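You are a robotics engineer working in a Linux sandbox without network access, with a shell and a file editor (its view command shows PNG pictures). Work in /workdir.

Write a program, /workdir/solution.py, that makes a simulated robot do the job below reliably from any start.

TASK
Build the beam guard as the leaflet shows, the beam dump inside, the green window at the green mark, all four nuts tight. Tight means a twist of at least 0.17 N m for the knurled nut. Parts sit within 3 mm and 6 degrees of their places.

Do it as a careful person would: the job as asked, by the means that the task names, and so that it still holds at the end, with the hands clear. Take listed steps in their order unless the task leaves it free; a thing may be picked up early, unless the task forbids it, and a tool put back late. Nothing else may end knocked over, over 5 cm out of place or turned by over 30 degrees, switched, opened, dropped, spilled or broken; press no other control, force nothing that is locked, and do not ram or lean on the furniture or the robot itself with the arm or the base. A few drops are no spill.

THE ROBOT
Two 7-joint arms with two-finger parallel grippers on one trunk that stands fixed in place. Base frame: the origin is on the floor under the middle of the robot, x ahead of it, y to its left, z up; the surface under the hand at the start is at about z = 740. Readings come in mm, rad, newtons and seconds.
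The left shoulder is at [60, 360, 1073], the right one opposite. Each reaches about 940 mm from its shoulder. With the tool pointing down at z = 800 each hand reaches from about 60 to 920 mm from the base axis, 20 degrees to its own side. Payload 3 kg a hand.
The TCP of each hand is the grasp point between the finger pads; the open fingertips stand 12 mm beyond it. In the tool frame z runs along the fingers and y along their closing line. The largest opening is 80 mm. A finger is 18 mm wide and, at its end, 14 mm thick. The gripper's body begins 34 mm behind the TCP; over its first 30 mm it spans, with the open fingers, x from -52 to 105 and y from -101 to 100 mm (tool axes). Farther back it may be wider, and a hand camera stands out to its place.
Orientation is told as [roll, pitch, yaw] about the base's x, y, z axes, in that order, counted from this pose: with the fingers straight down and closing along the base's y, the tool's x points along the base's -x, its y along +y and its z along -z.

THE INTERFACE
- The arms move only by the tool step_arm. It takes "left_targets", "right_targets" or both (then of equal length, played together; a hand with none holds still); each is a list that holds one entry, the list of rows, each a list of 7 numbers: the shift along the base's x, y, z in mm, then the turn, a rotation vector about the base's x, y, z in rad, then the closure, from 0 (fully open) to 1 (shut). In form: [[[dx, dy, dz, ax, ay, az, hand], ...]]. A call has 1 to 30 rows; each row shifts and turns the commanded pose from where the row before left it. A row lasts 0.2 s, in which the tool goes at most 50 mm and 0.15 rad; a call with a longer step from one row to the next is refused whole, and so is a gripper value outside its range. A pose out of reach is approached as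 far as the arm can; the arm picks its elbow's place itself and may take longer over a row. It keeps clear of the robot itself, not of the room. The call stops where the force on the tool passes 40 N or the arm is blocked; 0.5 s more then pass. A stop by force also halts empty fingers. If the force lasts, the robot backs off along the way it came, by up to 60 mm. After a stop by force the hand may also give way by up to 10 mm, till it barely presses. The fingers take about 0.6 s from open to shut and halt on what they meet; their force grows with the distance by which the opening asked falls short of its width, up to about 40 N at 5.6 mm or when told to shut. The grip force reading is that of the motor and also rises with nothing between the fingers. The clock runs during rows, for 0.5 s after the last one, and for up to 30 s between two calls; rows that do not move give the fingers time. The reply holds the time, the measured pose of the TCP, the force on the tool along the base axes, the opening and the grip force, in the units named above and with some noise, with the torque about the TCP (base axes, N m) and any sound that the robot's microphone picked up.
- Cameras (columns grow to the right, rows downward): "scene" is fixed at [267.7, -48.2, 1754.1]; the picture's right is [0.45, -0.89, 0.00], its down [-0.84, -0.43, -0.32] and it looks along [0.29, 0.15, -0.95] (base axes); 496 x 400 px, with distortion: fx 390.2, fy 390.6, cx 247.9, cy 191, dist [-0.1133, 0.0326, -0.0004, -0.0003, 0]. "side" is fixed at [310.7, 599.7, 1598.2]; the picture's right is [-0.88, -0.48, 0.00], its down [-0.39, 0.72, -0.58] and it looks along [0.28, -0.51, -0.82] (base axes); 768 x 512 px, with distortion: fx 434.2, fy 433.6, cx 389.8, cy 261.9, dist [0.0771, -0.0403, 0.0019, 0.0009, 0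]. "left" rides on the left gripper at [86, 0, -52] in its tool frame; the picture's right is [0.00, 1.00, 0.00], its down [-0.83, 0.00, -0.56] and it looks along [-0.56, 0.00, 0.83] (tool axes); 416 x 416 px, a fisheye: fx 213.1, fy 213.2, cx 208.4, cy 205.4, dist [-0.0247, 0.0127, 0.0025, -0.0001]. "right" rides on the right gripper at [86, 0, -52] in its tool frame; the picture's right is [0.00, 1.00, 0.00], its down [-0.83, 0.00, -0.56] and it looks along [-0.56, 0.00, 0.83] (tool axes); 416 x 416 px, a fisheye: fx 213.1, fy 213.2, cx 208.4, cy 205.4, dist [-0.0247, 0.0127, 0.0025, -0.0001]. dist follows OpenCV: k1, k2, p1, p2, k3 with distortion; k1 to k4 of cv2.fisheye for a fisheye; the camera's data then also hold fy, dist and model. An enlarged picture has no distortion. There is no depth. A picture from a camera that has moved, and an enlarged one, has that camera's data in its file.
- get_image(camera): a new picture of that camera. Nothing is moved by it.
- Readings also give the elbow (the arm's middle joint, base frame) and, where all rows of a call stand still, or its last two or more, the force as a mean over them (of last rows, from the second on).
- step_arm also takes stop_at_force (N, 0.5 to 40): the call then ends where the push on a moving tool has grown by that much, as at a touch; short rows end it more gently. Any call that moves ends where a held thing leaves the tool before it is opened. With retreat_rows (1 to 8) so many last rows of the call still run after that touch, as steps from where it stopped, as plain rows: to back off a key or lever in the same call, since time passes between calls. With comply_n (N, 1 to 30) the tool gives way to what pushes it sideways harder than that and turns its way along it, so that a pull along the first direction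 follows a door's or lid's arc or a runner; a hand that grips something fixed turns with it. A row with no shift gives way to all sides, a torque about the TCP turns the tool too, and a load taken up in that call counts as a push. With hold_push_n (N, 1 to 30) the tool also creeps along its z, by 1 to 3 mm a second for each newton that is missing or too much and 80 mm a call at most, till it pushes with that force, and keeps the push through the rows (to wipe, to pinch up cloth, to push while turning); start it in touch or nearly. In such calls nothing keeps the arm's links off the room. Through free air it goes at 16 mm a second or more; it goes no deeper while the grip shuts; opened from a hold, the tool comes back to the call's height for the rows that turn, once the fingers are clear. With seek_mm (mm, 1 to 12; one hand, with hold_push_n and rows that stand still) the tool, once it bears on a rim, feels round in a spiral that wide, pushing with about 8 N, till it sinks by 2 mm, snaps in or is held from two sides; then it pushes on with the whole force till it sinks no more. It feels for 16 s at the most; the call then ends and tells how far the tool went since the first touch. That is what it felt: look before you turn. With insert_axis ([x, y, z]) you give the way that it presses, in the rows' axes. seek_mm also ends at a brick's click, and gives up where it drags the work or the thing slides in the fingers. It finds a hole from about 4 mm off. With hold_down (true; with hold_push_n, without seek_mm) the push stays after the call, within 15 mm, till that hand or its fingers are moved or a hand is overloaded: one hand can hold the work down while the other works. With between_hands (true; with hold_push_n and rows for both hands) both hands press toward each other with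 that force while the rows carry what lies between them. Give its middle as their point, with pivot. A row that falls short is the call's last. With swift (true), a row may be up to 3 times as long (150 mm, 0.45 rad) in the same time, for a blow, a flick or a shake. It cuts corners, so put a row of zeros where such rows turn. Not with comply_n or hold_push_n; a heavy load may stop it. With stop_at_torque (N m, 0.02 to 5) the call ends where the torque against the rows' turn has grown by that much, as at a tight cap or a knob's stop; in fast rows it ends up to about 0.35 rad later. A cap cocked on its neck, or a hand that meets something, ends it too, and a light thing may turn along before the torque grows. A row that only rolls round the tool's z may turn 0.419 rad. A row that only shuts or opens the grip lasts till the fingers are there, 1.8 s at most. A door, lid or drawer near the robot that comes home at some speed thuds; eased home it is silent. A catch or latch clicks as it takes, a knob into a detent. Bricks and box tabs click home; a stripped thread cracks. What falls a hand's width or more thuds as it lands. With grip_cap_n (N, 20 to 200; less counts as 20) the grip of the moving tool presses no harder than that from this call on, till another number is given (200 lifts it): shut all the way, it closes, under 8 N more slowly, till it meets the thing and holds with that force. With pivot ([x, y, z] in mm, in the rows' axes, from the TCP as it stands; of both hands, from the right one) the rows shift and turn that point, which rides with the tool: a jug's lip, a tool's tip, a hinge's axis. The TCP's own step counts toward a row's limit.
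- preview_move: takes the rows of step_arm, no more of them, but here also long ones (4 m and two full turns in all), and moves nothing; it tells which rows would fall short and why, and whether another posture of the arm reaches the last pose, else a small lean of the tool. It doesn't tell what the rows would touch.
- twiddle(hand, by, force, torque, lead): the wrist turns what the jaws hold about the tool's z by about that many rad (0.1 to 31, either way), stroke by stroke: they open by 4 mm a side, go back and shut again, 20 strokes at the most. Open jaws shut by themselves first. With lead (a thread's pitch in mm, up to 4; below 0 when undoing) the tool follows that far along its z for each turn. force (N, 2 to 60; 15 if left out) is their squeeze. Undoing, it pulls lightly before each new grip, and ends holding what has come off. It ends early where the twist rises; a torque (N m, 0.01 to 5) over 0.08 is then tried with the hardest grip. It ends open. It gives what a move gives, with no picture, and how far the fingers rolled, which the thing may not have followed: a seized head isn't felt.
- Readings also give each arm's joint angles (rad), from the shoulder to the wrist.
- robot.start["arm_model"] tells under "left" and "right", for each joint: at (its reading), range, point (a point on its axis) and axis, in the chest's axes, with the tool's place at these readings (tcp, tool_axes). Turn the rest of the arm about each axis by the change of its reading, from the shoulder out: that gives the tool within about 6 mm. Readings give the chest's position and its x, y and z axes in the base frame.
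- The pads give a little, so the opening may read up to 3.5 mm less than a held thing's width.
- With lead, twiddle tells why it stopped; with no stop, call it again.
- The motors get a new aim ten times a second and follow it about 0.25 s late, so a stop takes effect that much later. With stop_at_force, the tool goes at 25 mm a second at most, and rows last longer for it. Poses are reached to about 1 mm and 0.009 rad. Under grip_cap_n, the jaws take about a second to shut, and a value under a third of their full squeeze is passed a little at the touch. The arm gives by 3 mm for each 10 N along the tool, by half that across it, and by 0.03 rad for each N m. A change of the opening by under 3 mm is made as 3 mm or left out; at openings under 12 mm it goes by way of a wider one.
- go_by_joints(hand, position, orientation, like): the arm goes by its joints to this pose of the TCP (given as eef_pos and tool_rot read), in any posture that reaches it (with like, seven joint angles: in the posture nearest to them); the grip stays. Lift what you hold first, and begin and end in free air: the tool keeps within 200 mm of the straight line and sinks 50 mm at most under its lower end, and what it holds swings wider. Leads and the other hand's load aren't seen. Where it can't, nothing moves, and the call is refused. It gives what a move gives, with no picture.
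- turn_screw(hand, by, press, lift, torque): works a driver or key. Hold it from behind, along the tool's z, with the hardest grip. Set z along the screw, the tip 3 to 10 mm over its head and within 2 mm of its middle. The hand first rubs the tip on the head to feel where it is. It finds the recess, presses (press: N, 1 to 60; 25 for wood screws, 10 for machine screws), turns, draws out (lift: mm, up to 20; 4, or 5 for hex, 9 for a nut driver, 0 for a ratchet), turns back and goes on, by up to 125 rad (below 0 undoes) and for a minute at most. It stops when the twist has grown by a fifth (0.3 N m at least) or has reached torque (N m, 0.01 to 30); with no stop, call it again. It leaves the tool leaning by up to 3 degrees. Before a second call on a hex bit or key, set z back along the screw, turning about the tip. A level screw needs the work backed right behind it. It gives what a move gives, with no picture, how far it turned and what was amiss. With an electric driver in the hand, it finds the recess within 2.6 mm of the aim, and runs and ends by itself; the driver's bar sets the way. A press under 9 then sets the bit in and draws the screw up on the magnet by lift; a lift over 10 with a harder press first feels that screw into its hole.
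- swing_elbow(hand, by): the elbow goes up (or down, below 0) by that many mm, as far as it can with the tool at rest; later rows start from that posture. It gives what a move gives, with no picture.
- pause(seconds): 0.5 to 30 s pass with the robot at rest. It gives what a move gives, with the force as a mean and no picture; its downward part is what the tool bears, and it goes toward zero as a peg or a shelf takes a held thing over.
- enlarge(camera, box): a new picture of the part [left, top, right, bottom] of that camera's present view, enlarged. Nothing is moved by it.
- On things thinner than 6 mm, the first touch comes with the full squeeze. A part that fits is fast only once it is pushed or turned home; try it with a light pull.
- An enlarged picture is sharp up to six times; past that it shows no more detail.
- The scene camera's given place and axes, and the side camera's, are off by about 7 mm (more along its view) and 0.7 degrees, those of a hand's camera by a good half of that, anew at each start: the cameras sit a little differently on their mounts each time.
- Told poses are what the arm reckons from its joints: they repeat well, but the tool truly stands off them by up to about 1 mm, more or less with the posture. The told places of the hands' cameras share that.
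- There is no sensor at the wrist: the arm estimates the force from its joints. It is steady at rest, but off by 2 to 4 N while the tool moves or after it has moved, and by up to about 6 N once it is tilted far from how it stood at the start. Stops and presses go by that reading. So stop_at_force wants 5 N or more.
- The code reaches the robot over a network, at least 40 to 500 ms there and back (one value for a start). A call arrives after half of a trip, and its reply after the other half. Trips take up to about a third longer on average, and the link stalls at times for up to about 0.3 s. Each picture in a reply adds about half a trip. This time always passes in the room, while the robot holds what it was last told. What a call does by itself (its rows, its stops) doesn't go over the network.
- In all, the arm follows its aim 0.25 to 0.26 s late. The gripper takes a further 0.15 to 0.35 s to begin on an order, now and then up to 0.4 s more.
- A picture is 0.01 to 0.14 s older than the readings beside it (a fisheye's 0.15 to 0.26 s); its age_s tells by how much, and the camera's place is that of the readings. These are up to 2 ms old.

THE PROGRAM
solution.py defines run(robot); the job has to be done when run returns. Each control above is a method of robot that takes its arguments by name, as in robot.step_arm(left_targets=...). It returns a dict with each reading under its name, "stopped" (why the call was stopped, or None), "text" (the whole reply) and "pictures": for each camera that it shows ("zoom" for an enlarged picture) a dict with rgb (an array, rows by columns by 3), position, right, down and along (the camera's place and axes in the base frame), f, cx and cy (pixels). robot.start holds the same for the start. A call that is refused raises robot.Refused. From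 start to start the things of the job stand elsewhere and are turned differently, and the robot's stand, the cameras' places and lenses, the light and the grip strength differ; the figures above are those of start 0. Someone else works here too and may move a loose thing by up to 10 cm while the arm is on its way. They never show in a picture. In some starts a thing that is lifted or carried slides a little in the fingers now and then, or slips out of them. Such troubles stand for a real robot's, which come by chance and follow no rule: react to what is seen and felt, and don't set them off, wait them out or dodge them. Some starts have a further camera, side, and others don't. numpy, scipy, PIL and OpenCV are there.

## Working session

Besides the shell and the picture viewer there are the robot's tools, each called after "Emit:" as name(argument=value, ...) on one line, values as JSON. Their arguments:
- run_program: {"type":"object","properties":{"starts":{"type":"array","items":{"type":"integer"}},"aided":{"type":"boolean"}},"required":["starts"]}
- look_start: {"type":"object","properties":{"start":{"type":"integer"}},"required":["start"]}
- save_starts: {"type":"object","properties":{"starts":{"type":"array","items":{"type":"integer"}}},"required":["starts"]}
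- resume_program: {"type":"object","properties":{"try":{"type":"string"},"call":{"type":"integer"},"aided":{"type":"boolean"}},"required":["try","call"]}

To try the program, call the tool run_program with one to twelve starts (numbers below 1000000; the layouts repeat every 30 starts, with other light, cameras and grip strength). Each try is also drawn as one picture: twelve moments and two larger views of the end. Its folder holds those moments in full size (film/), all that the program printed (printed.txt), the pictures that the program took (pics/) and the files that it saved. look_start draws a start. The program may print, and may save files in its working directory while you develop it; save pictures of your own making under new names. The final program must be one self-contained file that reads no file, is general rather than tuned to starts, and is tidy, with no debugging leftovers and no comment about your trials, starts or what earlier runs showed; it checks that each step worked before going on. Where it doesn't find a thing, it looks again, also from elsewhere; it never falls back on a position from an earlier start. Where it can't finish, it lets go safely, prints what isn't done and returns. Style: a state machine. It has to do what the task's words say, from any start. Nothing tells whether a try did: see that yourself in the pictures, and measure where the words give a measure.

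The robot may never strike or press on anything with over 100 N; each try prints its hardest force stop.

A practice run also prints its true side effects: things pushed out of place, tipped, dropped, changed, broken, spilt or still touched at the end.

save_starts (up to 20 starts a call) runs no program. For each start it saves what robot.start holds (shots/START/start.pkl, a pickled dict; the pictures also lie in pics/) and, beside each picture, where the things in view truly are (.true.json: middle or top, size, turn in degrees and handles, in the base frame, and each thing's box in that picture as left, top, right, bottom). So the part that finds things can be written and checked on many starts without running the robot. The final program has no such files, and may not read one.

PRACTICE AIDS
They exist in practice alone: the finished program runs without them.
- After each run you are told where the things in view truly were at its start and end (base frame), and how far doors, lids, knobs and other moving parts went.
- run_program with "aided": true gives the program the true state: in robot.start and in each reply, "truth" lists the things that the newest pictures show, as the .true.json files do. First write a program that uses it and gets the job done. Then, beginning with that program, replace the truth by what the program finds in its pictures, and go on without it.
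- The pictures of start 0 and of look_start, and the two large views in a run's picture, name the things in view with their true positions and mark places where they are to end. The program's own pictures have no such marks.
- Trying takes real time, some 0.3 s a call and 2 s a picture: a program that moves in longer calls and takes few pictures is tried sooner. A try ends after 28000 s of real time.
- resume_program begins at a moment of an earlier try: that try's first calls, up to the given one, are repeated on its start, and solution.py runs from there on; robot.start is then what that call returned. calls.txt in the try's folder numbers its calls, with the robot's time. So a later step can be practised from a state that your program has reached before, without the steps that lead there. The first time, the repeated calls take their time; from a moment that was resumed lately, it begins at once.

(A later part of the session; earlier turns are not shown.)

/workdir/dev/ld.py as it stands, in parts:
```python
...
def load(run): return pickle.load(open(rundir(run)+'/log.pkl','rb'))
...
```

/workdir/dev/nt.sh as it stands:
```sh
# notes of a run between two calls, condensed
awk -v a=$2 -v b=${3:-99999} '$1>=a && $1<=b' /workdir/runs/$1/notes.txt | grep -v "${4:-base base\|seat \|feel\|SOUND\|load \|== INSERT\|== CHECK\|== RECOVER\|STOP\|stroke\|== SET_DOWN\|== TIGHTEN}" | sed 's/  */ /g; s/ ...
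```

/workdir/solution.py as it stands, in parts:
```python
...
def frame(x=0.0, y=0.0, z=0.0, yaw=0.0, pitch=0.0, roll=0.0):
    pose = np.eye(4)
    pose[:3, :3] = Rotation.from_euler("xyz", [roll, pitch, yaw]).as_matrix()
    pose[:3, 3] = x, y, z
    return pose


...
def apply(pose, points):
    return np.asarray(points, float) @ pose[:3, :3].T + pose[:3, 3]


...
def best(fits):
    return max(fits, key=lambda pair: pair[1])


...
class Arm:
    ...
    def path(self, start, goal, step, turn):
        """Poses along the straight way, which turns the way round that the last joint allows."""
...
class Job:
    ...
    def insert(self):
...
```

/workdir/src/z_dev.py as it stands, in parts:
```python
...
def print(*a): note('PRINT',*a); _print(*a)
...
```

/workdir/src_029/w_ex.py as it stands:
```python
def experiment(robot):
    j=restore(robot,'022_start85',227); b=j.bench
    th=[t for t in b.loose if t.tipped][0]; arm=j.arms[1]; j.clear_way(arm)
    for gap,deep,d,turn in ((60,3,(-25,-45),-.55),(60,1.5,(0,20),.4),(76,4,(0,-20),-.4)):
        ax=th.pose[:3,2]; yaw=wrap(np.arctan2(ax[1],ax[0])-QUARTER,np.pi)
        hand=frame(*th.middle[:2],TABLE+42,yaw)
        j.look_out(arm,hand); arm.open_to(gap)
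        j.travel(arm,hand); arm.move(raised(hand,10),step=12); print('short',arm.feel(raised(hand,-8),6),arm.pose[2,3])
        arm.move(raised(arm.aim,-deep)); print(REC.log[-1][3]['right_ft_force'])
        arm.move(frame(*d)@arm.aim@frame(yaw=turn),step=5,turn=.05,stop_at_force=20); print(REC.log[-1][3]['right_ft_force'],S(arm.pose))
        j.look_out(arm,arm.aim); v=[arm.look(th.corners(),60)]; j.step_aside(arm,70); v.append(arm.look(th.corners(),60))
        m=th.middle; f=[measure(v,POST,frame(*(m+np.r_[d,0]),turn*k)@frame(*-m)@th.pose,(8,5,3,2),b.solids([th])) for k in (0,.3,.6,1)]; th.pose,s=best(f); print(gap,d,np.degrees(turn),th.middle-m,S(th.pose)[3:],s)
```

View /workdir/runs/042_start339/film.png

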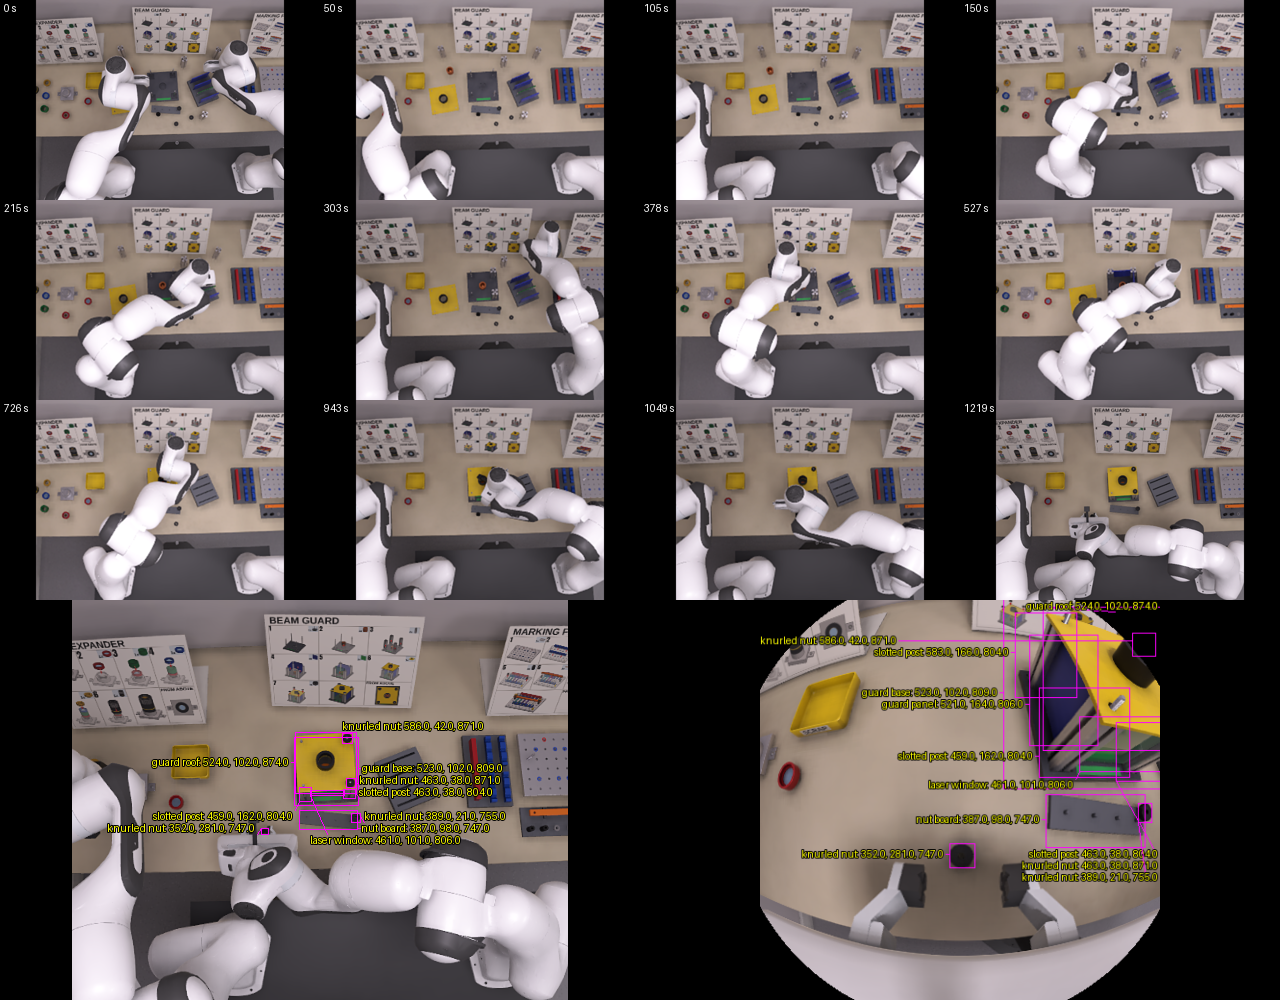

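```bash
cd /workdir && W=200 sh dev/nt.sh 042_start339 640 680 "zzzz"; cd dev; python3 - <<'E'
import pickle
log=pickle.load(open('/workdir/runs/042_start339/log.pkl','rb'))
print(type(log), len(log))
e=log[668]
print(type(e), e.keys() if isinstance(e,dict) else [type(x) for x in e])
E
cat ../src/z_dev.py | head -60
```

```text
644 1053 loose nut 0.81 [358.45 132.73 755 45 175]
644 1053 == PICK nut right [358.54 132.73 755.5 0 -45 -4] -> [350 280 759 0 0 180 ] strain 5.2
649 1064 loose nut 0.88 [358.87 132.78 754 44 175]
651 1071 feel 0.0 [-1.9 -0.3 -0]
654 1073 loose nut 0.76 [358.32 132.86 755 48 -179]
656 1080 feel 0.0 [-0.4 0.2 2]
658 1083 == SET_DOWN
661 1090 load nut 0.82 [-8.28 -0.44 -2 0 -46 -0]
668 1102 feel 6.6 [0.9 0.8 0]
670 1105 == PICK nut right [350. 280. 754. 0 0 15] -> [459 162 883 0 0 -163] strain 3.5
671 1107 PRINT PICK: the right arm was held up (out of reach)
671 1107 == RECOVER
673 1110 PRINT RECOVER: the right arm was held up (out of reach)
673 1110 == RECOVER
675 1112 PRINT RECOVER: the right arm was held up (out of reach)
675 1112 == RECOVER
677 1114 PRINT RECOVER: the right arm was held up (out of reach)
677 1114 == RECOVER
679 1116 PRINT RECOVER: the right arm was held up (out of reach)
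679 1116 == RECOVER
<class 'list'> 787
<class 'tuple'> [<class 'str'>, <class 'str'>, <class 'dict'>, <class 'dict'>]


# ======== development only
import pickle, time, traceback, sys
np.set_printoptions(suppress=True,precision=2,linewidth=200)
def S(p): return np.r_[p[:3,3],np.degrees(Rotation.from_matrix(p[:3,:3]).as_euler('xyz'))]
class Rec:
    def __init__(s,robot):
        s.robot=robot; s.start=robot.start; s.Refused=robot.Refused; s.log=[]; s.tag=None; s.n=0; s.t=0; s.q7=9
    def __getattr__(s,name):
        def call(**k):
            d=inject(s,k) if name=='step_arm' else getattr(s.robot,name)(**k); s.n+=1; s.t=d.get('time_s',s.t)
            e={a:b for a,b in d.items() if a!='pictures'}
            e['pictures']={c:{**p,'rgb':cv2.imencode('.jpg',p['rgb'],[1,95])[1]} for c,p in d.get('pictures',{}).items()}
            s.log.append((s.tag,name,k,e))
            if d.get('stopped') and 'asked' not in d['stopped']: note('STOP',d['stopped'][:150])
            for l in d['text'].split('\n'):
                if l.lower().startswith(('sound','heard','micro')) or 'thud' in l or 'crack' in l: note('SOUND',l[:100])
            return d
        return call
MODE=0
MODES={1:{'post':.6,'beam dump':.8},2:{'nut':.6,'roof':.7},3:{'blue panel':.5,'green window':.6},4:{'post':.35,'beam dump':.5,'nut':.35,'roof':.4}}
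ODDS=MODES.get(MODE,{}); RNG=None; JOB=None; CARRY=[None,None]
def inject(s,k):
    side='left' if 'left_targets' in k else 'right'; arm=JOB.arms[side=='right']
    if not arm.load or not ODDS or ('left_targets' in k and 'right_targets' in k): return s.robot.step_arm(**k)
    if CARRY[0] is not arm.load:
        CARRY[:]=arm.load,(int(RNG.integers(6,24)) if RNG.random()<ODDS.get(arm.load.kind.name,0)*(.3 if JOB.errand.thing.tipped or JOB.errand.thing.shifted else 1) else 10**6)
    rows=k[side+'_targets'][0]
    if len(rows)<CARRY[1] or 'stop_at_force' in k:
        CARRY[1]-=len(rows)*('stop_at_force' not in k); return s.robot.step_arm(**k)
    c=1-(arm.load.kind.width+5)/80; n=max(CARRY[1],1); CARRY[1]=10**6
    s.robot.step_arm(**{side+'_targets':[rows[:n]+[r[:6]+[c] for r in rows[n:n+1]]+[[0]*6+[c]]*5]})
    d=s.robot.step_arm(**{side+'_targets':[[[0]*6+[1]]]}); note('INJECT',arm.load.kind.name,d[side+'_eef_pos']); return d
REC=None; LINES=[]; FITS=[]
def note(*a): LINES.append(f'{REC.n} {REC.t:.0f} '+' '.join(map(str,a)))
_print=print
def print(*a): note('PRINT',*a); _print(*a)
def _wrap(cls,name,after):
    f=getattr(cls,name)
    def g(self,*a,**k):
        r=f(self,*a,**k); after(self,r,*a,**k); return r
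    setattr(cls,name,g)
def _state(name):
    f=getattr(Job,name)
    def g(self):
        REC.tag=name; e=self.errand
        if name!='plan': note('==',name.upper(),*((e.thing.kind.name,e.arm.side,S(e.origin),'->',S(e.target),f'strain {e.strain:.1f}') if name in('pick','drag') else ()))
        pickle.dump(dict(n=REC.n,state=name,bench=dict(base=self.bench.base,fitted=[(SEATS.index(s),p) for s,p in self.bench.fitted.items()],loose=[(t.kind.name,t.pose) for t in self.bench.loose],leaflets=[t.pose for t in self.bench.leaflets],room=self.bench.room.astype(np.uint8) if name=='plan' and self.bench.room is not None else None),leads=[(t.kind.name,t.pose) for t in self.leads],mounts=[a.mount for a in self.arms]),open('states.pkl','ab'))
        return f(self)
    setattr(Job,name,g)
for _n in State:
    if hasattr(Job,_n.name.lower()): _state(_n.name.lower())
def _win(s,v,*a): v.n=REC.n; REC.log[-1][3]['mount']=s.mount; REC.log[-1][3]['hand']=v.hand
_wrap(Arm,'window',_win)
_wrap(Arm,'feel',lambda s,r,*a,**k:note(f'   feel {r:.1f}',np.array(REC.log[-1][3][s.side+'_ft_force'])))
def _mv(s,r,*a,**k):
    if 'stop_at_torque' in k or (k.get('turn')==.41 and s.closure==1): e=REC.log[-1][3]; note('   stroke',r,f'roll {s.roll(s.pose):.2f} q7 {e[s.side+"_joint angles"][6]} z {s.pose[2,3]:.1f} gap {s.gap} grip {e[s.side+"_grasp_force"]}',np.array(e[s.side+'_ft_force']))
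_wrap(Arm,'move',_mv)
_wrap(Job,'calibrate',lambda s,r,arm:note('   mount',arm.side,S(inv(MOUNT)@arm.mount),S(s.bench.base)))
```

```bash
cd /workdir/dev; python3 - <<'E'
import pickle, numpy as np
np.set_printoptions(suppress=True,precision=2,linewidth=200)
log=pickle.load(open('/workdir/runs/042_start339/log.pkl','rb'))
for i in list(range(635,676)):
    tag,name,k,e=log[i]
    if name=='enlarge': continue
    s=''
    if name=='step_arm':
        key=[x for x in k if x.endswith('targets')][0]; r=np.array(k[key][0]); s=f'{key[:5]} n{len(r)} sum {r[:,:6].sum(0)}'
    print(i,tag,name,s,np.array(e['right_eef_pos']),np.array(e['right_tool_rot']),np.array(e['right_joint angles']),np.array(e['right_elbow']),[ (x,e[x]) for x in e if 'reach' in x])
print(log[670][3]['text'])
print(log[672][3]['text'])
E
python3 -c "
import pickle
s=pickle.load(open('/workdir/shots/0/start.pkl','rb'))
print(s['arm_model']['right']['range'])"
```

```text
636 tighten step_arm right n4 sum [-64.69  47.06  -0.03   0.    -0.     0.  ] [398.6  85.7 926.8] [ 0.   0.  -2.2] [ 0.48  0.25  0.45  2.17 -0.16  0.74 -3.05] [ 178.  -259.1 1359.9] []
638 pick step_arm right n30 sum [-36.17  47.26  53.08   0.    -0.    -4.08] [362.4 133.8 980.9] [0. 0. 0.] [ 0.89  0.2   0.13  2.06 -0.03  0.89  1.04] [ 140.  -243.  1367.1] []
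639 pick step_arm right n2 sum [0. 0. 0. 0. 0. 0.] [362.4 133.9 980.9] [0. 0. 0.] [ 0.89  0.2   0.13  2.06 -0.03  0.89  1.04] [ 140.  -243.  1367.1] []
640 pick step_arm right n2 sum [ 0.  0.  0. -0. -0. -0.] [362.4 133.9 980.9] [0. 0. 0.] [ 0.89  0.2   0.13  2.06 -0.03  0.89  1.04] [ 140.  -243.  1367.1] []
642 pick step_arm right n4 sum [  0.1  -70.    -0.05   0.     0.    -0.  ] [362.8  64.1 980.8] [0.   0.   0.01] [0.84 0.04 0.11 2.27 0.   0.83 0.95] [ 116.  -283.8 1385.9] []
644 pick step_arm right n4 sum [-0.51 68.94 -0.38 -0.   -0.   -0.08] [361.8 132.7 980.1] [ 0.   -0.   -0.07] [ 0.96  0.19  0.07  2.07 -0.02  0.88  1.11] [ 135.9 -242.1 1368.1] []
645 pick step_arm right n2 sum [ 0.  0.  0. -0. -0.  0.] [361.8 132.6 980.1] [ 0.   -0.   -0.07] [ 0.96  0.19  0.07  2.07 -0.02  0.88  1.11] [ 135.9 -242.1 1368.1] []
647 pick step_arm right n4 sum [ 5.37 69.79  0.    0.   -0.   -0.  ] [367.4 202.7 980. ] [ 0.   -0.   -0.07] [ 0.99  0.37  0.09  1.81 -0.04  0.96  1.17] [ 158. -197. 1338.] []
649 pick step_arm right n5 sum [ -5.08 -69.73 -70.22  -0.01  -0.08  -0.  ] [362.4 132.8 910.6] [-0.01 -0.08 -0.08] [ 0.99  0.29  0.04  2.13 -0.14  0.69  1.22] [ 151.1 -215.  1350.9] []
650 pick step_arm right n10 sum [  -0.04   -0.03 -108.09    0.     -0.      0.  ] [361.9 133.1 801.8] [-0.01 -0.08 -0.08] [ 1.    0.53  0.02  2.12 -0.19  0.47  1.27] [ 181.9 -164.9 1305. ] []
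651 pick step_arm right n3 sum [ 0.06 -0.09  0.02  0.   -0.    0.  ] [361.9 133.  801.9] [-0.01 -0.08 -0.08] [ 1.    0.53  0.02  2.12 -0.19  0.47  1.27] [ 181.9 -164.9 1305. ] []
652 pick step_arm right n3 sum [ 0.19 -0.22 -0.01  0.   -0.    0.  ] [362.2 133.  801.9] [ 0.   -0.09 -0.08] [ 1.    0.52  0.02  2.13 -0.19  0.46  1.27] [ 181.9 -164.9 1305. ] []
654 pick step_arm right n3 sum [-0.69 -0.69 -9.71  0.01 -0.07  0.02] [361.8 131.9 792.6] [ 0.02 -0.16 -0.06] [ 1.08  0.54 -0.06  2.15 -0.28  0.38  1.35] [ 174.  -157.1 1301.7] []
655 pick step_arm right n12 sum [ -0.03   0.61 -34.58  -0.     0.    -0.  ] [361.9 133.6 759.8] [ 0.01 -0.16 -0.06] [ 1.09  0.62 -0.07  2.12 -0.29  0.33  1.37] [ 180.1 -140.  1282. ] []
656 pick step_arm right n2 sum [ 0.  0.  0.  0.  0. -0.] [362.  134.1 759.5] [ 0.01 -0.16 -0.06] [ 1.1   0.62 -0.07  2.12 -0.29  0.33  1.37] [ 180.1 -139.1 1281. ] []
657 pick step_arm right n4 sum [ 0.  0. 30. -0. -0.  0.] [362.1 133.4 787.5] [ 0.01 -0.16 -0.06] [ 1.09  0.55 -0.06  2.14 -0.28  0.37  1.35] [ 173.9 -153.1 1299.1] []
658 set_down step_arm right n4 sum [  0.     0.   129.22  -0.     0.     0.  ] [362.2 132.8 917.2] [ 0.02 -0.15 -0.06] [ 1.05  0.27 -0.02  2.17 -0.21  0.63  1.27] [ 141.9 -219.1 1356. ] []
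659 set_down step_arm right n26 sum [-17.51 145.9    0.05  -0.53   0.     3.21] [345.6 279.4 916.8] [ 0.    0.7  -3.14] [ 1.06  0.6   0.25  1.7  -1.08  0.94 -1.17] [ 162.  -136.1 1288.1] []
661 set_down step_arm right n11 sum [  -2.02    0.48 -130.27    0.     -0.12    0.  ] [342.3 279.7 787.2] [ 0.    0.81 -3.14] [ 1.17  0.86  0.15  1.62 -1.31  0.91 -0.9 ] [ 163.8  -87.  1217.7] []
662 set_down step_arm right n3 sum [ 0.05 -0.03 -5.03  0.   -0.    0.  ] [343.1 279.4 782. ] [ 0.    0.82 -3.14] [ 1.17  0.87  0.14  1.61 -1.32  0.91 -0.89] [ 164.   -85.2 1214. ] []
663 set_down step_arm right n3 sum [-0.36  0.1   0.02  0.    0.   -0.  ] [343.  279.4 782.1] [ 0.    0.82 -3.14] [ 1.17  0.87  0.14  1.61 -1.32  0.91 -0.89] [ 164.   -85.2 1214. ] []
664 set_down step_arm right n3 sum [-0.29  0.1  -0.05  0.    0.   -0.  ] [341.9 279.4 782. ] [-0.01  0.81  3.14] [ 1.17  0.87  0.14  1.62 -1.32  0.9  -0.89] [ 165.  -85. 1215.] []
665 set_down step_arm right n11 sum [  0.46   0.1  -32.98  -0.    -0.     0.  ] [342.  280.  755.8] [-0.01  0.82  3.14] [ 1.18  0.93  0.13  1.58 -1.34  0.89 -0.85] [ 164.9  -77.  1196.9] []
666 set_down step_arm right n1 sum [-0.04 -0.01  3.    0.    0.    0.  ] [342.1 279.6 759. ] [-0.01  0.82  3.14] [ 1.18  0.92  0.13  1.58 -1.34  0.89 -0.86] [ 165.  -78. 1199.] []
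667 set_down step_arm right n4 sum [ 0.2   0.01 -9.82 -0.    0.    0.  ] [342.1 279.9 755.6] [-0.01  0.82  3.14] [ 1.18  0.93  0.13  1.58 -1.34  0.89 -0.85] [ 165.1  -77.  1197.1] []
668 set_down step_arm right n2 sum [ 0.  0.  0.  0.  0. -0.] [342.3 279.9 755.6] [-0.01  0.82  3.14] [ 1.18  0.93  0.13  1.58 -1.34  0.89 -0.85] [ 165.1  -77.  1197.1] []
669 set_down step_arm right n3 sum [ 0.   -0.07 30.   -0.    0.   -0.  ] [341.8 279.4 785.4] [-0.01  0.82  3.14] [ 1.17  0.86  0.14  1.62 -1.32  0.9  -0.89] [ 162.9  -86.  1217. ] []
670 pick step_arm right n4 sum [  0.     0.   126.32   0.     0.     0.  ] [342.4 279.4 867.1] [-0.01  0.82  3.14] [ 1.14  0.69  0.18  1.7  -1.25  0.95 -0.99] [ 155.9 -113.  1264.1] [('right hand out of reach, approached as far as the arm can', 'row 3 (row 3: the arm would meet the other arm; short by 13.0 mm and 0.0 rad)')]
671 recover step_arm left_ n2 sum [ 0.  0.  0.  0.  0. -0.] [342.4 279.7 867.1] [-0.01  0.82  3.14] [ 1.15  0.69  0.18  1.7  -1.25  0.95 -0.99] [ 155.9 -113.  1264.1] []
672 recover step_arm right n2 sum [ 0.    0.   44.86 -0.    0.    0.  ] [342.3 279.7 867.1] [-0.01  0.82  3.14] [ 1.15  0.69  0.18  1.7  -1.25  0.95 -0.99] [ 155.9 -113.  1264.1] [('right hand out of reach, approached as far as the arm can', 'row 1 (row 1: the arm would meet the other arm; short by 22.0 mm and 0.0 rad)')]
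673 recover step_arm left_ n2 sum [ 0.  0.  0. -0. -0. -0.] [342.4 279.7 867.1] [-0.01  0.82  3.14] [ 1.15  0.69  0.18  1.7  -1.25  0.95 -0.99] [ 155.9 -113.  1264.1] []
674 recover step_arm right n2 sum [ 0.    0.   44.86 -0.    0.    0.  ] [342.4 279.7 867.1] [-0.01  0.82  3.14] [ 1.15  0.69  0.18  1.7  -1.25  0.95 -0.99] [ 155.9 -113.  1264.1] [('right hand out of reach, approached as far as the arm can', 'row 1 (row 1: the arm would meet the other arm; short by 22.0 mm and 0.0 rad)')]
675 recover step_arm left_ n2 sum [ 0.  0.  0. -0. -0. -0.] [342.4 279.7 867.1] [-0.01  0.82  3.14] [ 1.15  0.69  0.18  1.7  -1.25  0.95 -0.99] [ 155.9 -113.  1264.1] []
time_s: 1107.3
left_eef_pos: [399.7, 588.9, 1100.2]
left_tool_rot: [0.0, 0.0, -0.003]
left_ft_force: [1.2, -0.8, 1.2]
left_wrist_torque: [0.02, -0.07, 0.04]
left_finger_gap: 38.8
left_grasp_force: 0.1
left_joint angles: [-0.148, -0.485, -0.4, 2.445, -0.201, 1.154, -0.428]
left_elbow: [-24.0, 379.9, 1388.1]
right_eef_pos: [342.4, 279.4, 867.1]
right_tool_rot: [-0.008, 0.817, 3.138]
right_ft_force: [0.6, 1.6, -0.8]
right_wrist_torque: [-0.24, 0.05, -0.29]
right_finger_gap: 39.1
right_grasp_force: 0.0
right_joint angles: [1.143, 0.693, 0.178, 1.696, -1.246, 0.948, -0.99]
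right_elbow: [155.9, -113.0, 1264.1]
right hand out of reach, approached as far as the arm can: row 3 (row 3: the arm would meet the other arm; short by 13.0 mm and 0.0 rad)
right joints allow a turn about the tool's z of: [2.793, -2.618]
chest position: [0.0, -0.0, 1073.1]
chest axes: [[1.0, 0.0, 0.0], [0.0, 1.0, 0.0], [0.0, 0.0, 1.0]]
time_s: 1109.9
left_eef_pos: [399.7, 588.9, 1100.2]
left_tool_rot: [0.002, -0.002, -0.003]
left_ft_force: [1.3, -0.9, 1.1]
left_wrist_torque: [0.02, -0.06, 0.04]
left_finger_gap: 80.0
left_grasp_force: 0.1
left_joint angles: [-0.148, -0.485, -0.4, 2.445, -0.201, 1.154, -0.428]
left_elbow: [-24.0, 379.9, 1388.1]
right_eef_pos: [342.3, 279.7, 867.1]
right_tool_rot: [-0.008, 0.817, 3.138]
right_ft_force: [0.6, 1.6, -0.6]
right_wrist_torque: [-0.26, 0.03, -0.33]
right_finger_gap: 39.1
right_grasp_force: 0.1
right_joint angles: [1.145, 0.695, 0.176, 1.696, -1.246, 0.948, -0.988]
right_elbow: [155.9, -113.0, 1264.1]
right hand out of reach, approached as far as the arm can: row 1 (row 1: the arm would meet the other arm; short by 22.0 mm and 0.0 rad)
right joints allow a turn about the tool's z of: [2.793, -2.618]
chest position: [0.0, -0.0, 1073.1]
chest axes: [[1.0, 0.0, 0.0], [0.0, 1.0, 0.0], [0.0, 0.0, 1.0]]
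[[-2.86234, 2.86234], [-1.72788, 1.72788], [-2.86234, 2.86234], [0.10472, 3.03687], [-2.86234, 2.86234], [-0.57596, 3.12414], [-3.64774, 2.07694]]
```

```bash
cd /workdir; grep -l "held up" runs/*/printed.txt | tr '\n' ' '; echo; cd dev; cat > t80.py <<'E'
import pickle, glob, re, collections, sys, numpy as np
sys.path.insert(0,'/workdir')
from solution import frame, apply
cnt=collections.Counter(); ex={}; close=[]
for f in sorted(glob.glob('/workdir/runs/0[2-4]*/log.pkl')):
    try: log=pickle.load(open(f,'rb'))
    except Exception as e: continue
    seen=set(); best=(1e9,)
    for i,(tag,name,k,e) in enumerate(log):
        for x in e:
            if 'out of reach' in x:
                why=re.sub(r'row \d+[:,]? ?','',str(e[x])); why=re.sub(r'[-\d.]+','#',why)[:90]
                if why not in seen: seen.add(why); cnt[why]+=1; ex.setdefault(why,[]).append((f.split('/')[3],i,tag))
        if name=='step_arm':
            for side,o in (('left',-1),('right',1)):
                if side+'_targets' in k:
                    p=frame(*e[side+'_eef_pos'],*e[side+'_tool_rot'][::-1]); w=apply(p,[0,0,207])
                    d=np.hypot(w[0]-60,w[1]-360*o)
                    if d<best[0]: best=(round(d),f.split('/')[3],i,tag,w.round())
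    close.append(best)
for w,c in cnt.most_common(): print(c,w,ex[w][-3:])
for b in sorted(close,key=lambda b:b[0])[:12]: print(b)
print(len(close))
E
timeout 550 python3 t80.py
```

```text
runs/014_start0/printed.txt runs/014_start1/printed.txt runs/016_start1/printed.txt runs/016_start6/printed.txt runs/017_start0/printed.txt runs/017_start1/printed.txt runs/017_start13/printed.txt runs/017_start16/printed.txt runs/017_start19/printed.txt runs/017_start5/printed.txt runs/017_start6/printed.txt runs/019_start15/printed.txt runs/019_start17/printed.txt runs/026_start129/printed.txt runs/027_start161/printed.txt runs/036_start179/printed.txt runs/042_start339/printed.txt 
3 (the arm would meet the other arm; short by # mm and # rad) [('026_start129', 172, 'set_down'), ('041_start331', 775, 'search'), ('042_start339', 670, 'pick')]
(154, '042_start339', 665, 'set_down', array([191., 279., 897.]))
(173, '039_start311', 727, 'set_down', array([ 214., -281.,  914.]))
(199, '026_start129', 173, 'recover', array([ 259., -367., 1098.]))
(199, '041_start331', 249, 'set_down', array([ 227.,  251., 1134.]))
(213, '029_start177', 163, 'pick', array([249., 262., 964.]))
(228, '039_start301', 535, 'search', array([ 244.,  226., 1247.]))
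(241, '022_start85', 444, 'search', array([ 208.,  169., 1246.]))
(253, '027_start151', 871, 'pick', array([ 300., -279., 1187.]))
(254, '020_start54', 226, 'pick', array([ 313., -380., 1076.]))
(254, '021_start61', 740, 'pick', array([ 301., -278., 1187.]))
(254, '025_start114', 234, 'insert', array([ 313., -375., 1205.]))
(254, '029_start174', 185, 'pick', array([ 313., -380., 1187.]))
155
```

```bash
cd /workdir; grep -h "held up" runs/026_start129/printed.txt runs/027_start161/printed.txt runs/036_start179/printed.txt | sort | uniq -c; W=200 sh dev/nt.sh 026_start129 150 185 "zzzz" | tail -22; cd dev; python3 - <<'E'
import pickle, numpy as np, sys
sys.path.insert(0,'/workdir')
from solution import frame, apply
np.set_printoptions(suppress=True,precision=2,linewidth=250)
for run,rng in (('026_start129',range(170,176)),('041_start331',range(773,777))):
  log=pickle.load(open(f'/workdir/runs/{run}/log.pkl','rb'))
  for i in rng:
    tag,name,k,e=log[i]
    if name!='step_arm': continue
    key=[x for x in k if x.endswith('targets')][0]; side=key.split('_')[0]; r=np.array(k[key][0]); s=f'{key[:5]} n{len(r)} sum {r[:,:6].sum(0)}'
    other='left' if side=='right' else 'right'
    p=frame(*e[side+'_eef_pos'],*e[side+'_tool_rot'][::-1]); w=apply(p,[0,0,207])
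    print(i,tag,s,np.array(e[side+'_eef_pos']),np.array(e[side+'_tool_rot']),'wrist',w,'other',e[other+'_eef_pos'],e[other+'_elbow'],[ e[x] for x in e if 'reach' in x])
E
```

```text
      1     raise Setback(f"the {self.side} arm was held up ({reply['stopped'] or 'out of reach'})")
      1 <run_path>.Setback: the right arm was held up (stopped in row 11 (right hand): the force on the tool passed its limit at 48 N (the readings are from after the stop); the commanded pose is now the measured one)
      1 PICK: the right arm was held up (stopped in row 11 (right hand): the force on the tool passed its limit at 40 N (the readings are from after the stop); the commanded pose is now the measured one)
      1 SET_DOWN: the left arm was held up (out of reach)
154 279 loose dump 0.76 [337.49 -266.68 758 89 0]
154 279 == PICK beam dump left [337.49 -266.68 758.92 180 -89 -179] -> [368 -310 784 0 -28 180 ] strain 8.8
159 286 loose dump 0.82 [373.55 -266.71 759 -89 -179]
161 293 feel 0.0 [-2.3 -1.4 -0]
165 297 loose dump 0.94 [337.97 -266.65 759 89 -179]
169 305 feel 0.0 [-2.6 -0.2 -0]
171 309 == SET_DOWN
173 317 PRINT SET_DOWN: the left arm was held up (out of reach)
173 317 == RECOVER
176 323 load dump 0.93 [-17.39 -0.3 -0 0 -74 0]
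182 335 feel 3.2 [-2.3 -0.6 -2]
170 pick left_ n4 sum [ 0.  0. 30. -0.  0. -0.] [ 354.5 -266.6  795.5] [ 0.   -0.26  0.  ] wrist [ 301.48 -267.01  995.6 ] other [398.7, -591.1, 1101.9] [-24.0, -378.0, 1388.0] []
171 set_down left_ n4 sum [  0.    0.  130.5   0.   -0.    0. ] [ 354.3 -266.6  926.2] [ 0.   -0.26  0.  ] wrist [ 301.28 -267.01 1126.3 ] other [398.7, -590.9, 1102.0] [-24.0, -378.0, 1388.0] []
172 set_down left_ n26 sum [  1.5  -44.06  -0.08   0.68   0.    -3.15] [ 356.4 -301.5  925.8] [-0.01  0.6  -2.55] wrist [ 259.13 -367.53 1096.17] other [398.8, -590.9, 1101.9] [-24.0, -378.0, 1388.0] ['row 20 (row 20: the arm would meet the other arm; short by 1.0 mm and 0.07 rad)']
173 recover left_ n1 sum [ 0.    0.    2.02  0.   -0.    0.  ] [ 356.2 -301.2  927.7] [-0.01  0.6  -2.56] wrist [ 258.54 -366.65 1098.07] other [398.8, -591.1, 1101.9] [-24.0, -378.0, 1388.0] []
174 recover left_ n22 sum [-1.66 35.34  0.02 -0.62 -0.19  2.55] [ 354.3 -265.2  927.7] [ 0.   -0.26 -0.01] wrist [ 301.89 -264.47 1127.95] other [398.7, -591.0, 1101.9] [-24.0, -378.0, 1388.0] []
773 recover right n2 sum [ 0.  0.  0. -0. -0. -0.] [ 400.6 -590.2 1101.2] [ 0.   -0.    0.01] wrist [ 399.98 -590.2  1308.2 ] other [398.9, 590.4, 1099.7] [-28.1, 388.1, 1386.2] []
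774 search left_ n2 sum [0. 0. 0. 0. 0. 0.] [ 398.9  590.4 1099.7] [0. 0. 0.] wrist [ 398.9  590.4 1306.7] other [400.6, -590.2, 1101.2] [-16.0, -367.9, 1390.0] []
775 search left_ n23 sum [-198.19 -782.08  -59.7     0.      0.      0.25] [ 204.  -177.5 1041.6] [ 0.01 -0.    0.24] wrist [ 203.95 -179.01 1248.59] other [400.5, -590.2, 1101.3] [-16.0, -367.0, 1390.2] ['row 21 (row 21: the arm would meet the other arm; short by 13.0 mm and 0.0 rad)']
```

```bash
cd /workdir; cat src/w_ex.py; cat src/x_ex.py; cat dev/ed.py; sed -n 60,89p src/z_dev.py
```

```text
def truth(tag=None):
    for t in REC.get_image(camera='scene').get('truth',[]):
        if 'window' in t['name']:
            if tag: print(tag,t['centre'],t['yaw'])
            return t
    print(tag,'unseen')
def follow(arm,poses,gaps):
    ps=[arm.aim,*poses]; rows=[[*(b-a)[:3,3].tolist(),*untwist(b@inv(a))[3:].tolist(),float(1-g/80)] for a,b,g in zip(ps,ps[1:],gaps)]
    e=REC.step_arm(right_targets=[rows]); arm.read(e); arm.aim=poses[-1]; arm.closure=rows[-1][6]
def F(): e=REC.log[-1][3]; return np.array(e['right_ft_force']).tolist(),e['right_finger_gap'],e['right_grasp_force']
def experiment(robot):
    j=restore(robot,'029_start179',581); b=j.bench
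    arm=j.arms[1]; j.clear_way(arm); pane=Thing(WINDOW,frame(504,-245,742.5,np.radians(88),0,-QUARTER)@frame(*-WINDOW.middle))
    def fetch(test=False):
        j.look_out(arm,frame(*pane.middle)@frame(60)); t=truth() or dict(centre=pane.middle,yaw=88)
        yaw=wrap(np.radians(t['yaw']-90),np.pi); hand=frame(*t['centre'][:2],TABLE+17,yaw)@frame(0,-14); arm.open_to(50); j.travel(arm,hand); arm.move(raised(hand,10),step=12)
        follow(arm,[raised(hand,z) for z in (4,1,-1,-2)],[50]*4); end=frame(488,-314,TABLE+15); follow(arm,arm.path(arm.aim,end,5,.04)[1:],[50]*30)
        if test:
            for dy in (-15,30,-15): follow(arm,arm.path(arm.aim,frame(0,dy)@at_height(arm.aim,TABLE+10),4,.04)[1:],[50]*30); print('drag',dy,F())
        arm.move(raised(arm.aim,40)); j.look_out(arm,frame(488,-300)); arm.open_to(80)
        pane.pose=frame(488,-300,742.5,QUARTER,0,-QUARTER)@frame(*-WINDOW.middle)
        v=[arm.look(pane.corners(),30)]; j.step_aside(arm,70); v.append(arm.look(pane.corners(),30))
        pane.pose,s=fit(v,WINDOW.shape,pane.pose,(15,.3,15,.001,.2,.001),(20,10,5,3,2,1.2,.8)); print(pane.middle,s)
    L=106; tip=1.6
    for n,(press,push) in enumerate(((6,.25),(6,.1),(6,.4))):
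        fetch()
        H=frame(*pane.middle[:2],TABLE+.6,np.arctan2(pane.pose[1,0],pane.pose[0,0])-QUARTER)@frame(0,-L/2)
        def tip_at(th,ph): return H@frame(0,-push*th)@frame(roll=np.radians(th))@frame(0,L,tip)@frame(roll=np.radians(ph-th))
        def pic(tag):
            p=S(inv(H)@arm.pose@frame(0,arm.gap/2,-12)); al=np.arcsin(min(p[2]/106,1))-np.radians(p[3])
            (truth if type(tag) is str else print)(f'{tag} {F()} {p[1:4].round(1)} e {arm.gap*np.sin(al):.1f} defl {(arm.pose-arm.aim)[1:3,3].round(1)}')
        hand=frame(0,3)@tip_at(0,-2.5)@frame(0,-40,12); j.travel(arm,hand); arm.move(raised(hand,12),step=12); arm.settle(raised(hand,6))
        follow(arm,[raised(hand,-p) for p in (-3,0,2,4,press)],[80]*5); hand=arm.aim
        follow(arm,[frame(0,-t)@hand for t in (0,0,0,.5,1,1.5,2)],[68]*7); print('squeezed',F())
        keys=[(0,-2.5,75),(15,12.5,72),(30,27.5,69),(45,42.3,64),(53,50,53),(58,54.7,46),(63,59.2,39),(68,63.5,32),(73,67.5,26),(78,70,20),(86,66,18),(101,56,16)]
        for (t0,p0,g0),(t1,p1,g1) in zip(keys,keys[1:]):
            shift=frame(*(arm.pose@frame(0,arm.gap/2,-12)-tip_at(t0,p0))[:3,3]); g=arm.gap; down=press*(1-.4*min(t1,70)/70); T=np.linspace(0,1,8)[1:]
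            lag=7 if t1<60 else 4 if t1<80 else 0
            follow(arm,[raised(shift@tip_at(t0+t*(t1-t0),p0+t*(p1-p0)),-down)@frame(0,-(g+t*(g1-g))/2,12) for t in T],[g+t*(g1-g)-lag for t in T]); pic(t1)
            if (arm.pose-arm.aim)[2,3]<.5: break
        else:
            top=frame(*(arm.pose@frame(0,arm.gap/2,-12)-tip_at(t1,p1))[:3,3])@frame(0,-push*t1); H=at_height(top@H,TABLE+.6)
            arm.move(raised(arm.aim,6),step=2); pic('off'); REC.get_image(camera='right')
            B=arm.aim@frame(0,-7.5,-12); B0=H@frame(0,-20,L-14)
            P=arm.path(B,B0,3,.07)[1:]; G=np.minimum(np.linspace(15,45,len(P)),28)
            follow(arm,[p@frame(0,g/2,12) for p,g in zip(P,G)],np.minimum(G+3,28)); pic('upright'); REC.get_image(camera='right')
            hand=H@frame(0,-3.5,L-6); arm.move(hand,step=4,turn=.06); arm.open_to(0); pic('shut'); arm.open_to(18); arm.move(raised(arm.aim,40),step=5); pic('left'); return
        arm.move(raised(arm.aim,60))

def restore(robot,run,n,state='plan'):
    global REC,JOB,RNG
    s0=pickle.load(open(f'/workdir/shots/{int(run.split("start")[1])%30}/start.pkl','rb'))
    log=pickle.load(open(f'/workdir/runs/{run}/log.pkl','rb')); f=open(f'/workdir/runs/{run}/states.pkl','rb'); ST=[]
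    try:
        while True: ST.append(pickle.load(f))
    except EOFError: pass
    REC=Rec(robot); REC.start=s0; RNG=np.random.default_rng(0); JOB=j=Job(REC); b=j.bench
    s=[s for s in ST if s['n']==n and s['state']==state][-1]; B=s['bench']; K={k.name:k for k in PARTS}
    b.base=B['base']; b.fitted={SEATS[i]:p for i,p in B['fitted']}; b.loose=[Thing(K[k],p) for k,p in B['loose']]; b.leaflets=[Thing(LEAFLET,p) for p in B['leaflets']]
    b.room=[t['bench']['room'] for t in ST if t['n']<=n and t['bench']['room'] is not None][-1].astype(float); j.leads=[Thing(K[k],p) for k,p in s['leads']]
    e=robot.pause(seconds=.5); j.surveys=1; j.pulls=[b.base]*4
    for a,m in zip(j.arms,s['mounts']): a.mount=m; a.calibrated=True; a.read(e); a.aim=a.pose; a.closure=float(np.clip(1-a.gap/80,0,1)) if a.gap<78 else 0.
    return j
def run(robot):
    try: experiment(robot)
    except Exception: note(traceback.format_exc()); _print(traceback.format_exc()[-600:])
    finally:
        pickle.dump(REC.log,open('log.pkl','wb')); pickle.dump(FITS,open('fits.pkl','wb')); open('notes.txt','w').write('\n'.join(LINES)+'\n')
def ed(name,*pairs):
    p='/workdir/src/'+name; s=open(p).read()
    for a,b in zip(pairs[::2],pairs[1::2]):
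        if isinstance(a,tuple):
            i=s.index(a[0]); j=s.index(a[1],i) if a[1] else len(s); s=s[:i]+b+s[j:]
        else:
            assert s.count(a)==1,(name,s.count(a),a); s=s.replace(a,b)
    open(p,'w').write(s)
_wrap(Job,'calibrate',lambda s,r,arm:note('   mount',arm.side,S(inv(MOUNT)@arm.mount),S(s.bench.base)))
_wrap(Bench,'find_parts',lambda s,r,v:note('   parts',*[f'{t.kind.name[-4:]}{S(t.pose)[[0,1,2,4]].round().astype(int)}' for t in s.loose],'leaf',*[S(t.pose)[[0,1,5]].round() for t in s.leaflets]))
_wrap(Bench,'strays',lambda s,r,v,k,*a:note('   strays',k.name,*[f'{t.middle.round()}{S(t.pose)[3:].round()}' for t in r[:3]]))
_hunt=hunt
def hunt(*a):
    t=time.process_time(); r=_hunt(*a); note('   hunt',*[f'{s:.2f}' for p,s in r],f'{time.process_time()-t:.0f}s'); return r
_fit=fit; _best={}
def fit(views,shape,guess,spread,reaches,solids=()):
    r=_fit(views,shape,guess,spread,reaches,solids)
    if r[1]>=_best.get(shape,(0,0,0,-1))[3]: _best[shape]=([getattr(v,'n',None) for v in views],guess,r[0],r[1],list(solids)+views[-1].screen)
    return r
def _sight(name):
    f=getattr(Job,name)
    def g(self,arm,*a,**kw):
        _best.clear()
        try: return f(self,arm,*a,**kw)
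        finally:
            for k in (BASE,DUMP,POST,PANEL,WINDOW,ROOF,NUT):
                if k.shape in _best and (k is not BASE or name=='sight_base'):
                    ns,gs,p,s,sol=_best[k.shape]; FITS.append((name,k.name,ns,p,s,[(x.pose,x.half,x.radius) for x in sol]))
                    note('  ',name[6:],k.name[-4:],f'{s:.2f}',*((S(arm.load.pose) if arm.load else 0,) if name=='sight_load' else (S(inv(self.bench.base)@p),) if name=='sight_seat' else (S(p)[[0,1,2,4,5]],'d',S(inv(gs)@p)[[0,1,2,5]])))
    setattr(Job,name,g)
for _n in ('sight_base','sight_load','sight_loose','sight_seat'): _sight(_n)
def run(robot):
    global REC,JOB,RNG
    REC=Rec(robot); note('odds',ODDS); RNG=np.random.default_rng(int(robot.start['pictures']['scene']['rgb'].sum()))
    try: JOB=Job(REC); JOB.run()
    except Exception: note(traceback.format_exc()); _print(traceback.format_exc()[-600:])
    finally:
        pickle.dump(REC.log,open('log.pkl','wb')); pickle.dump(FITS,open('fits.pkl','wb')); open('notes.txt','w').write('\n'.join(LINES)+'\n')
```

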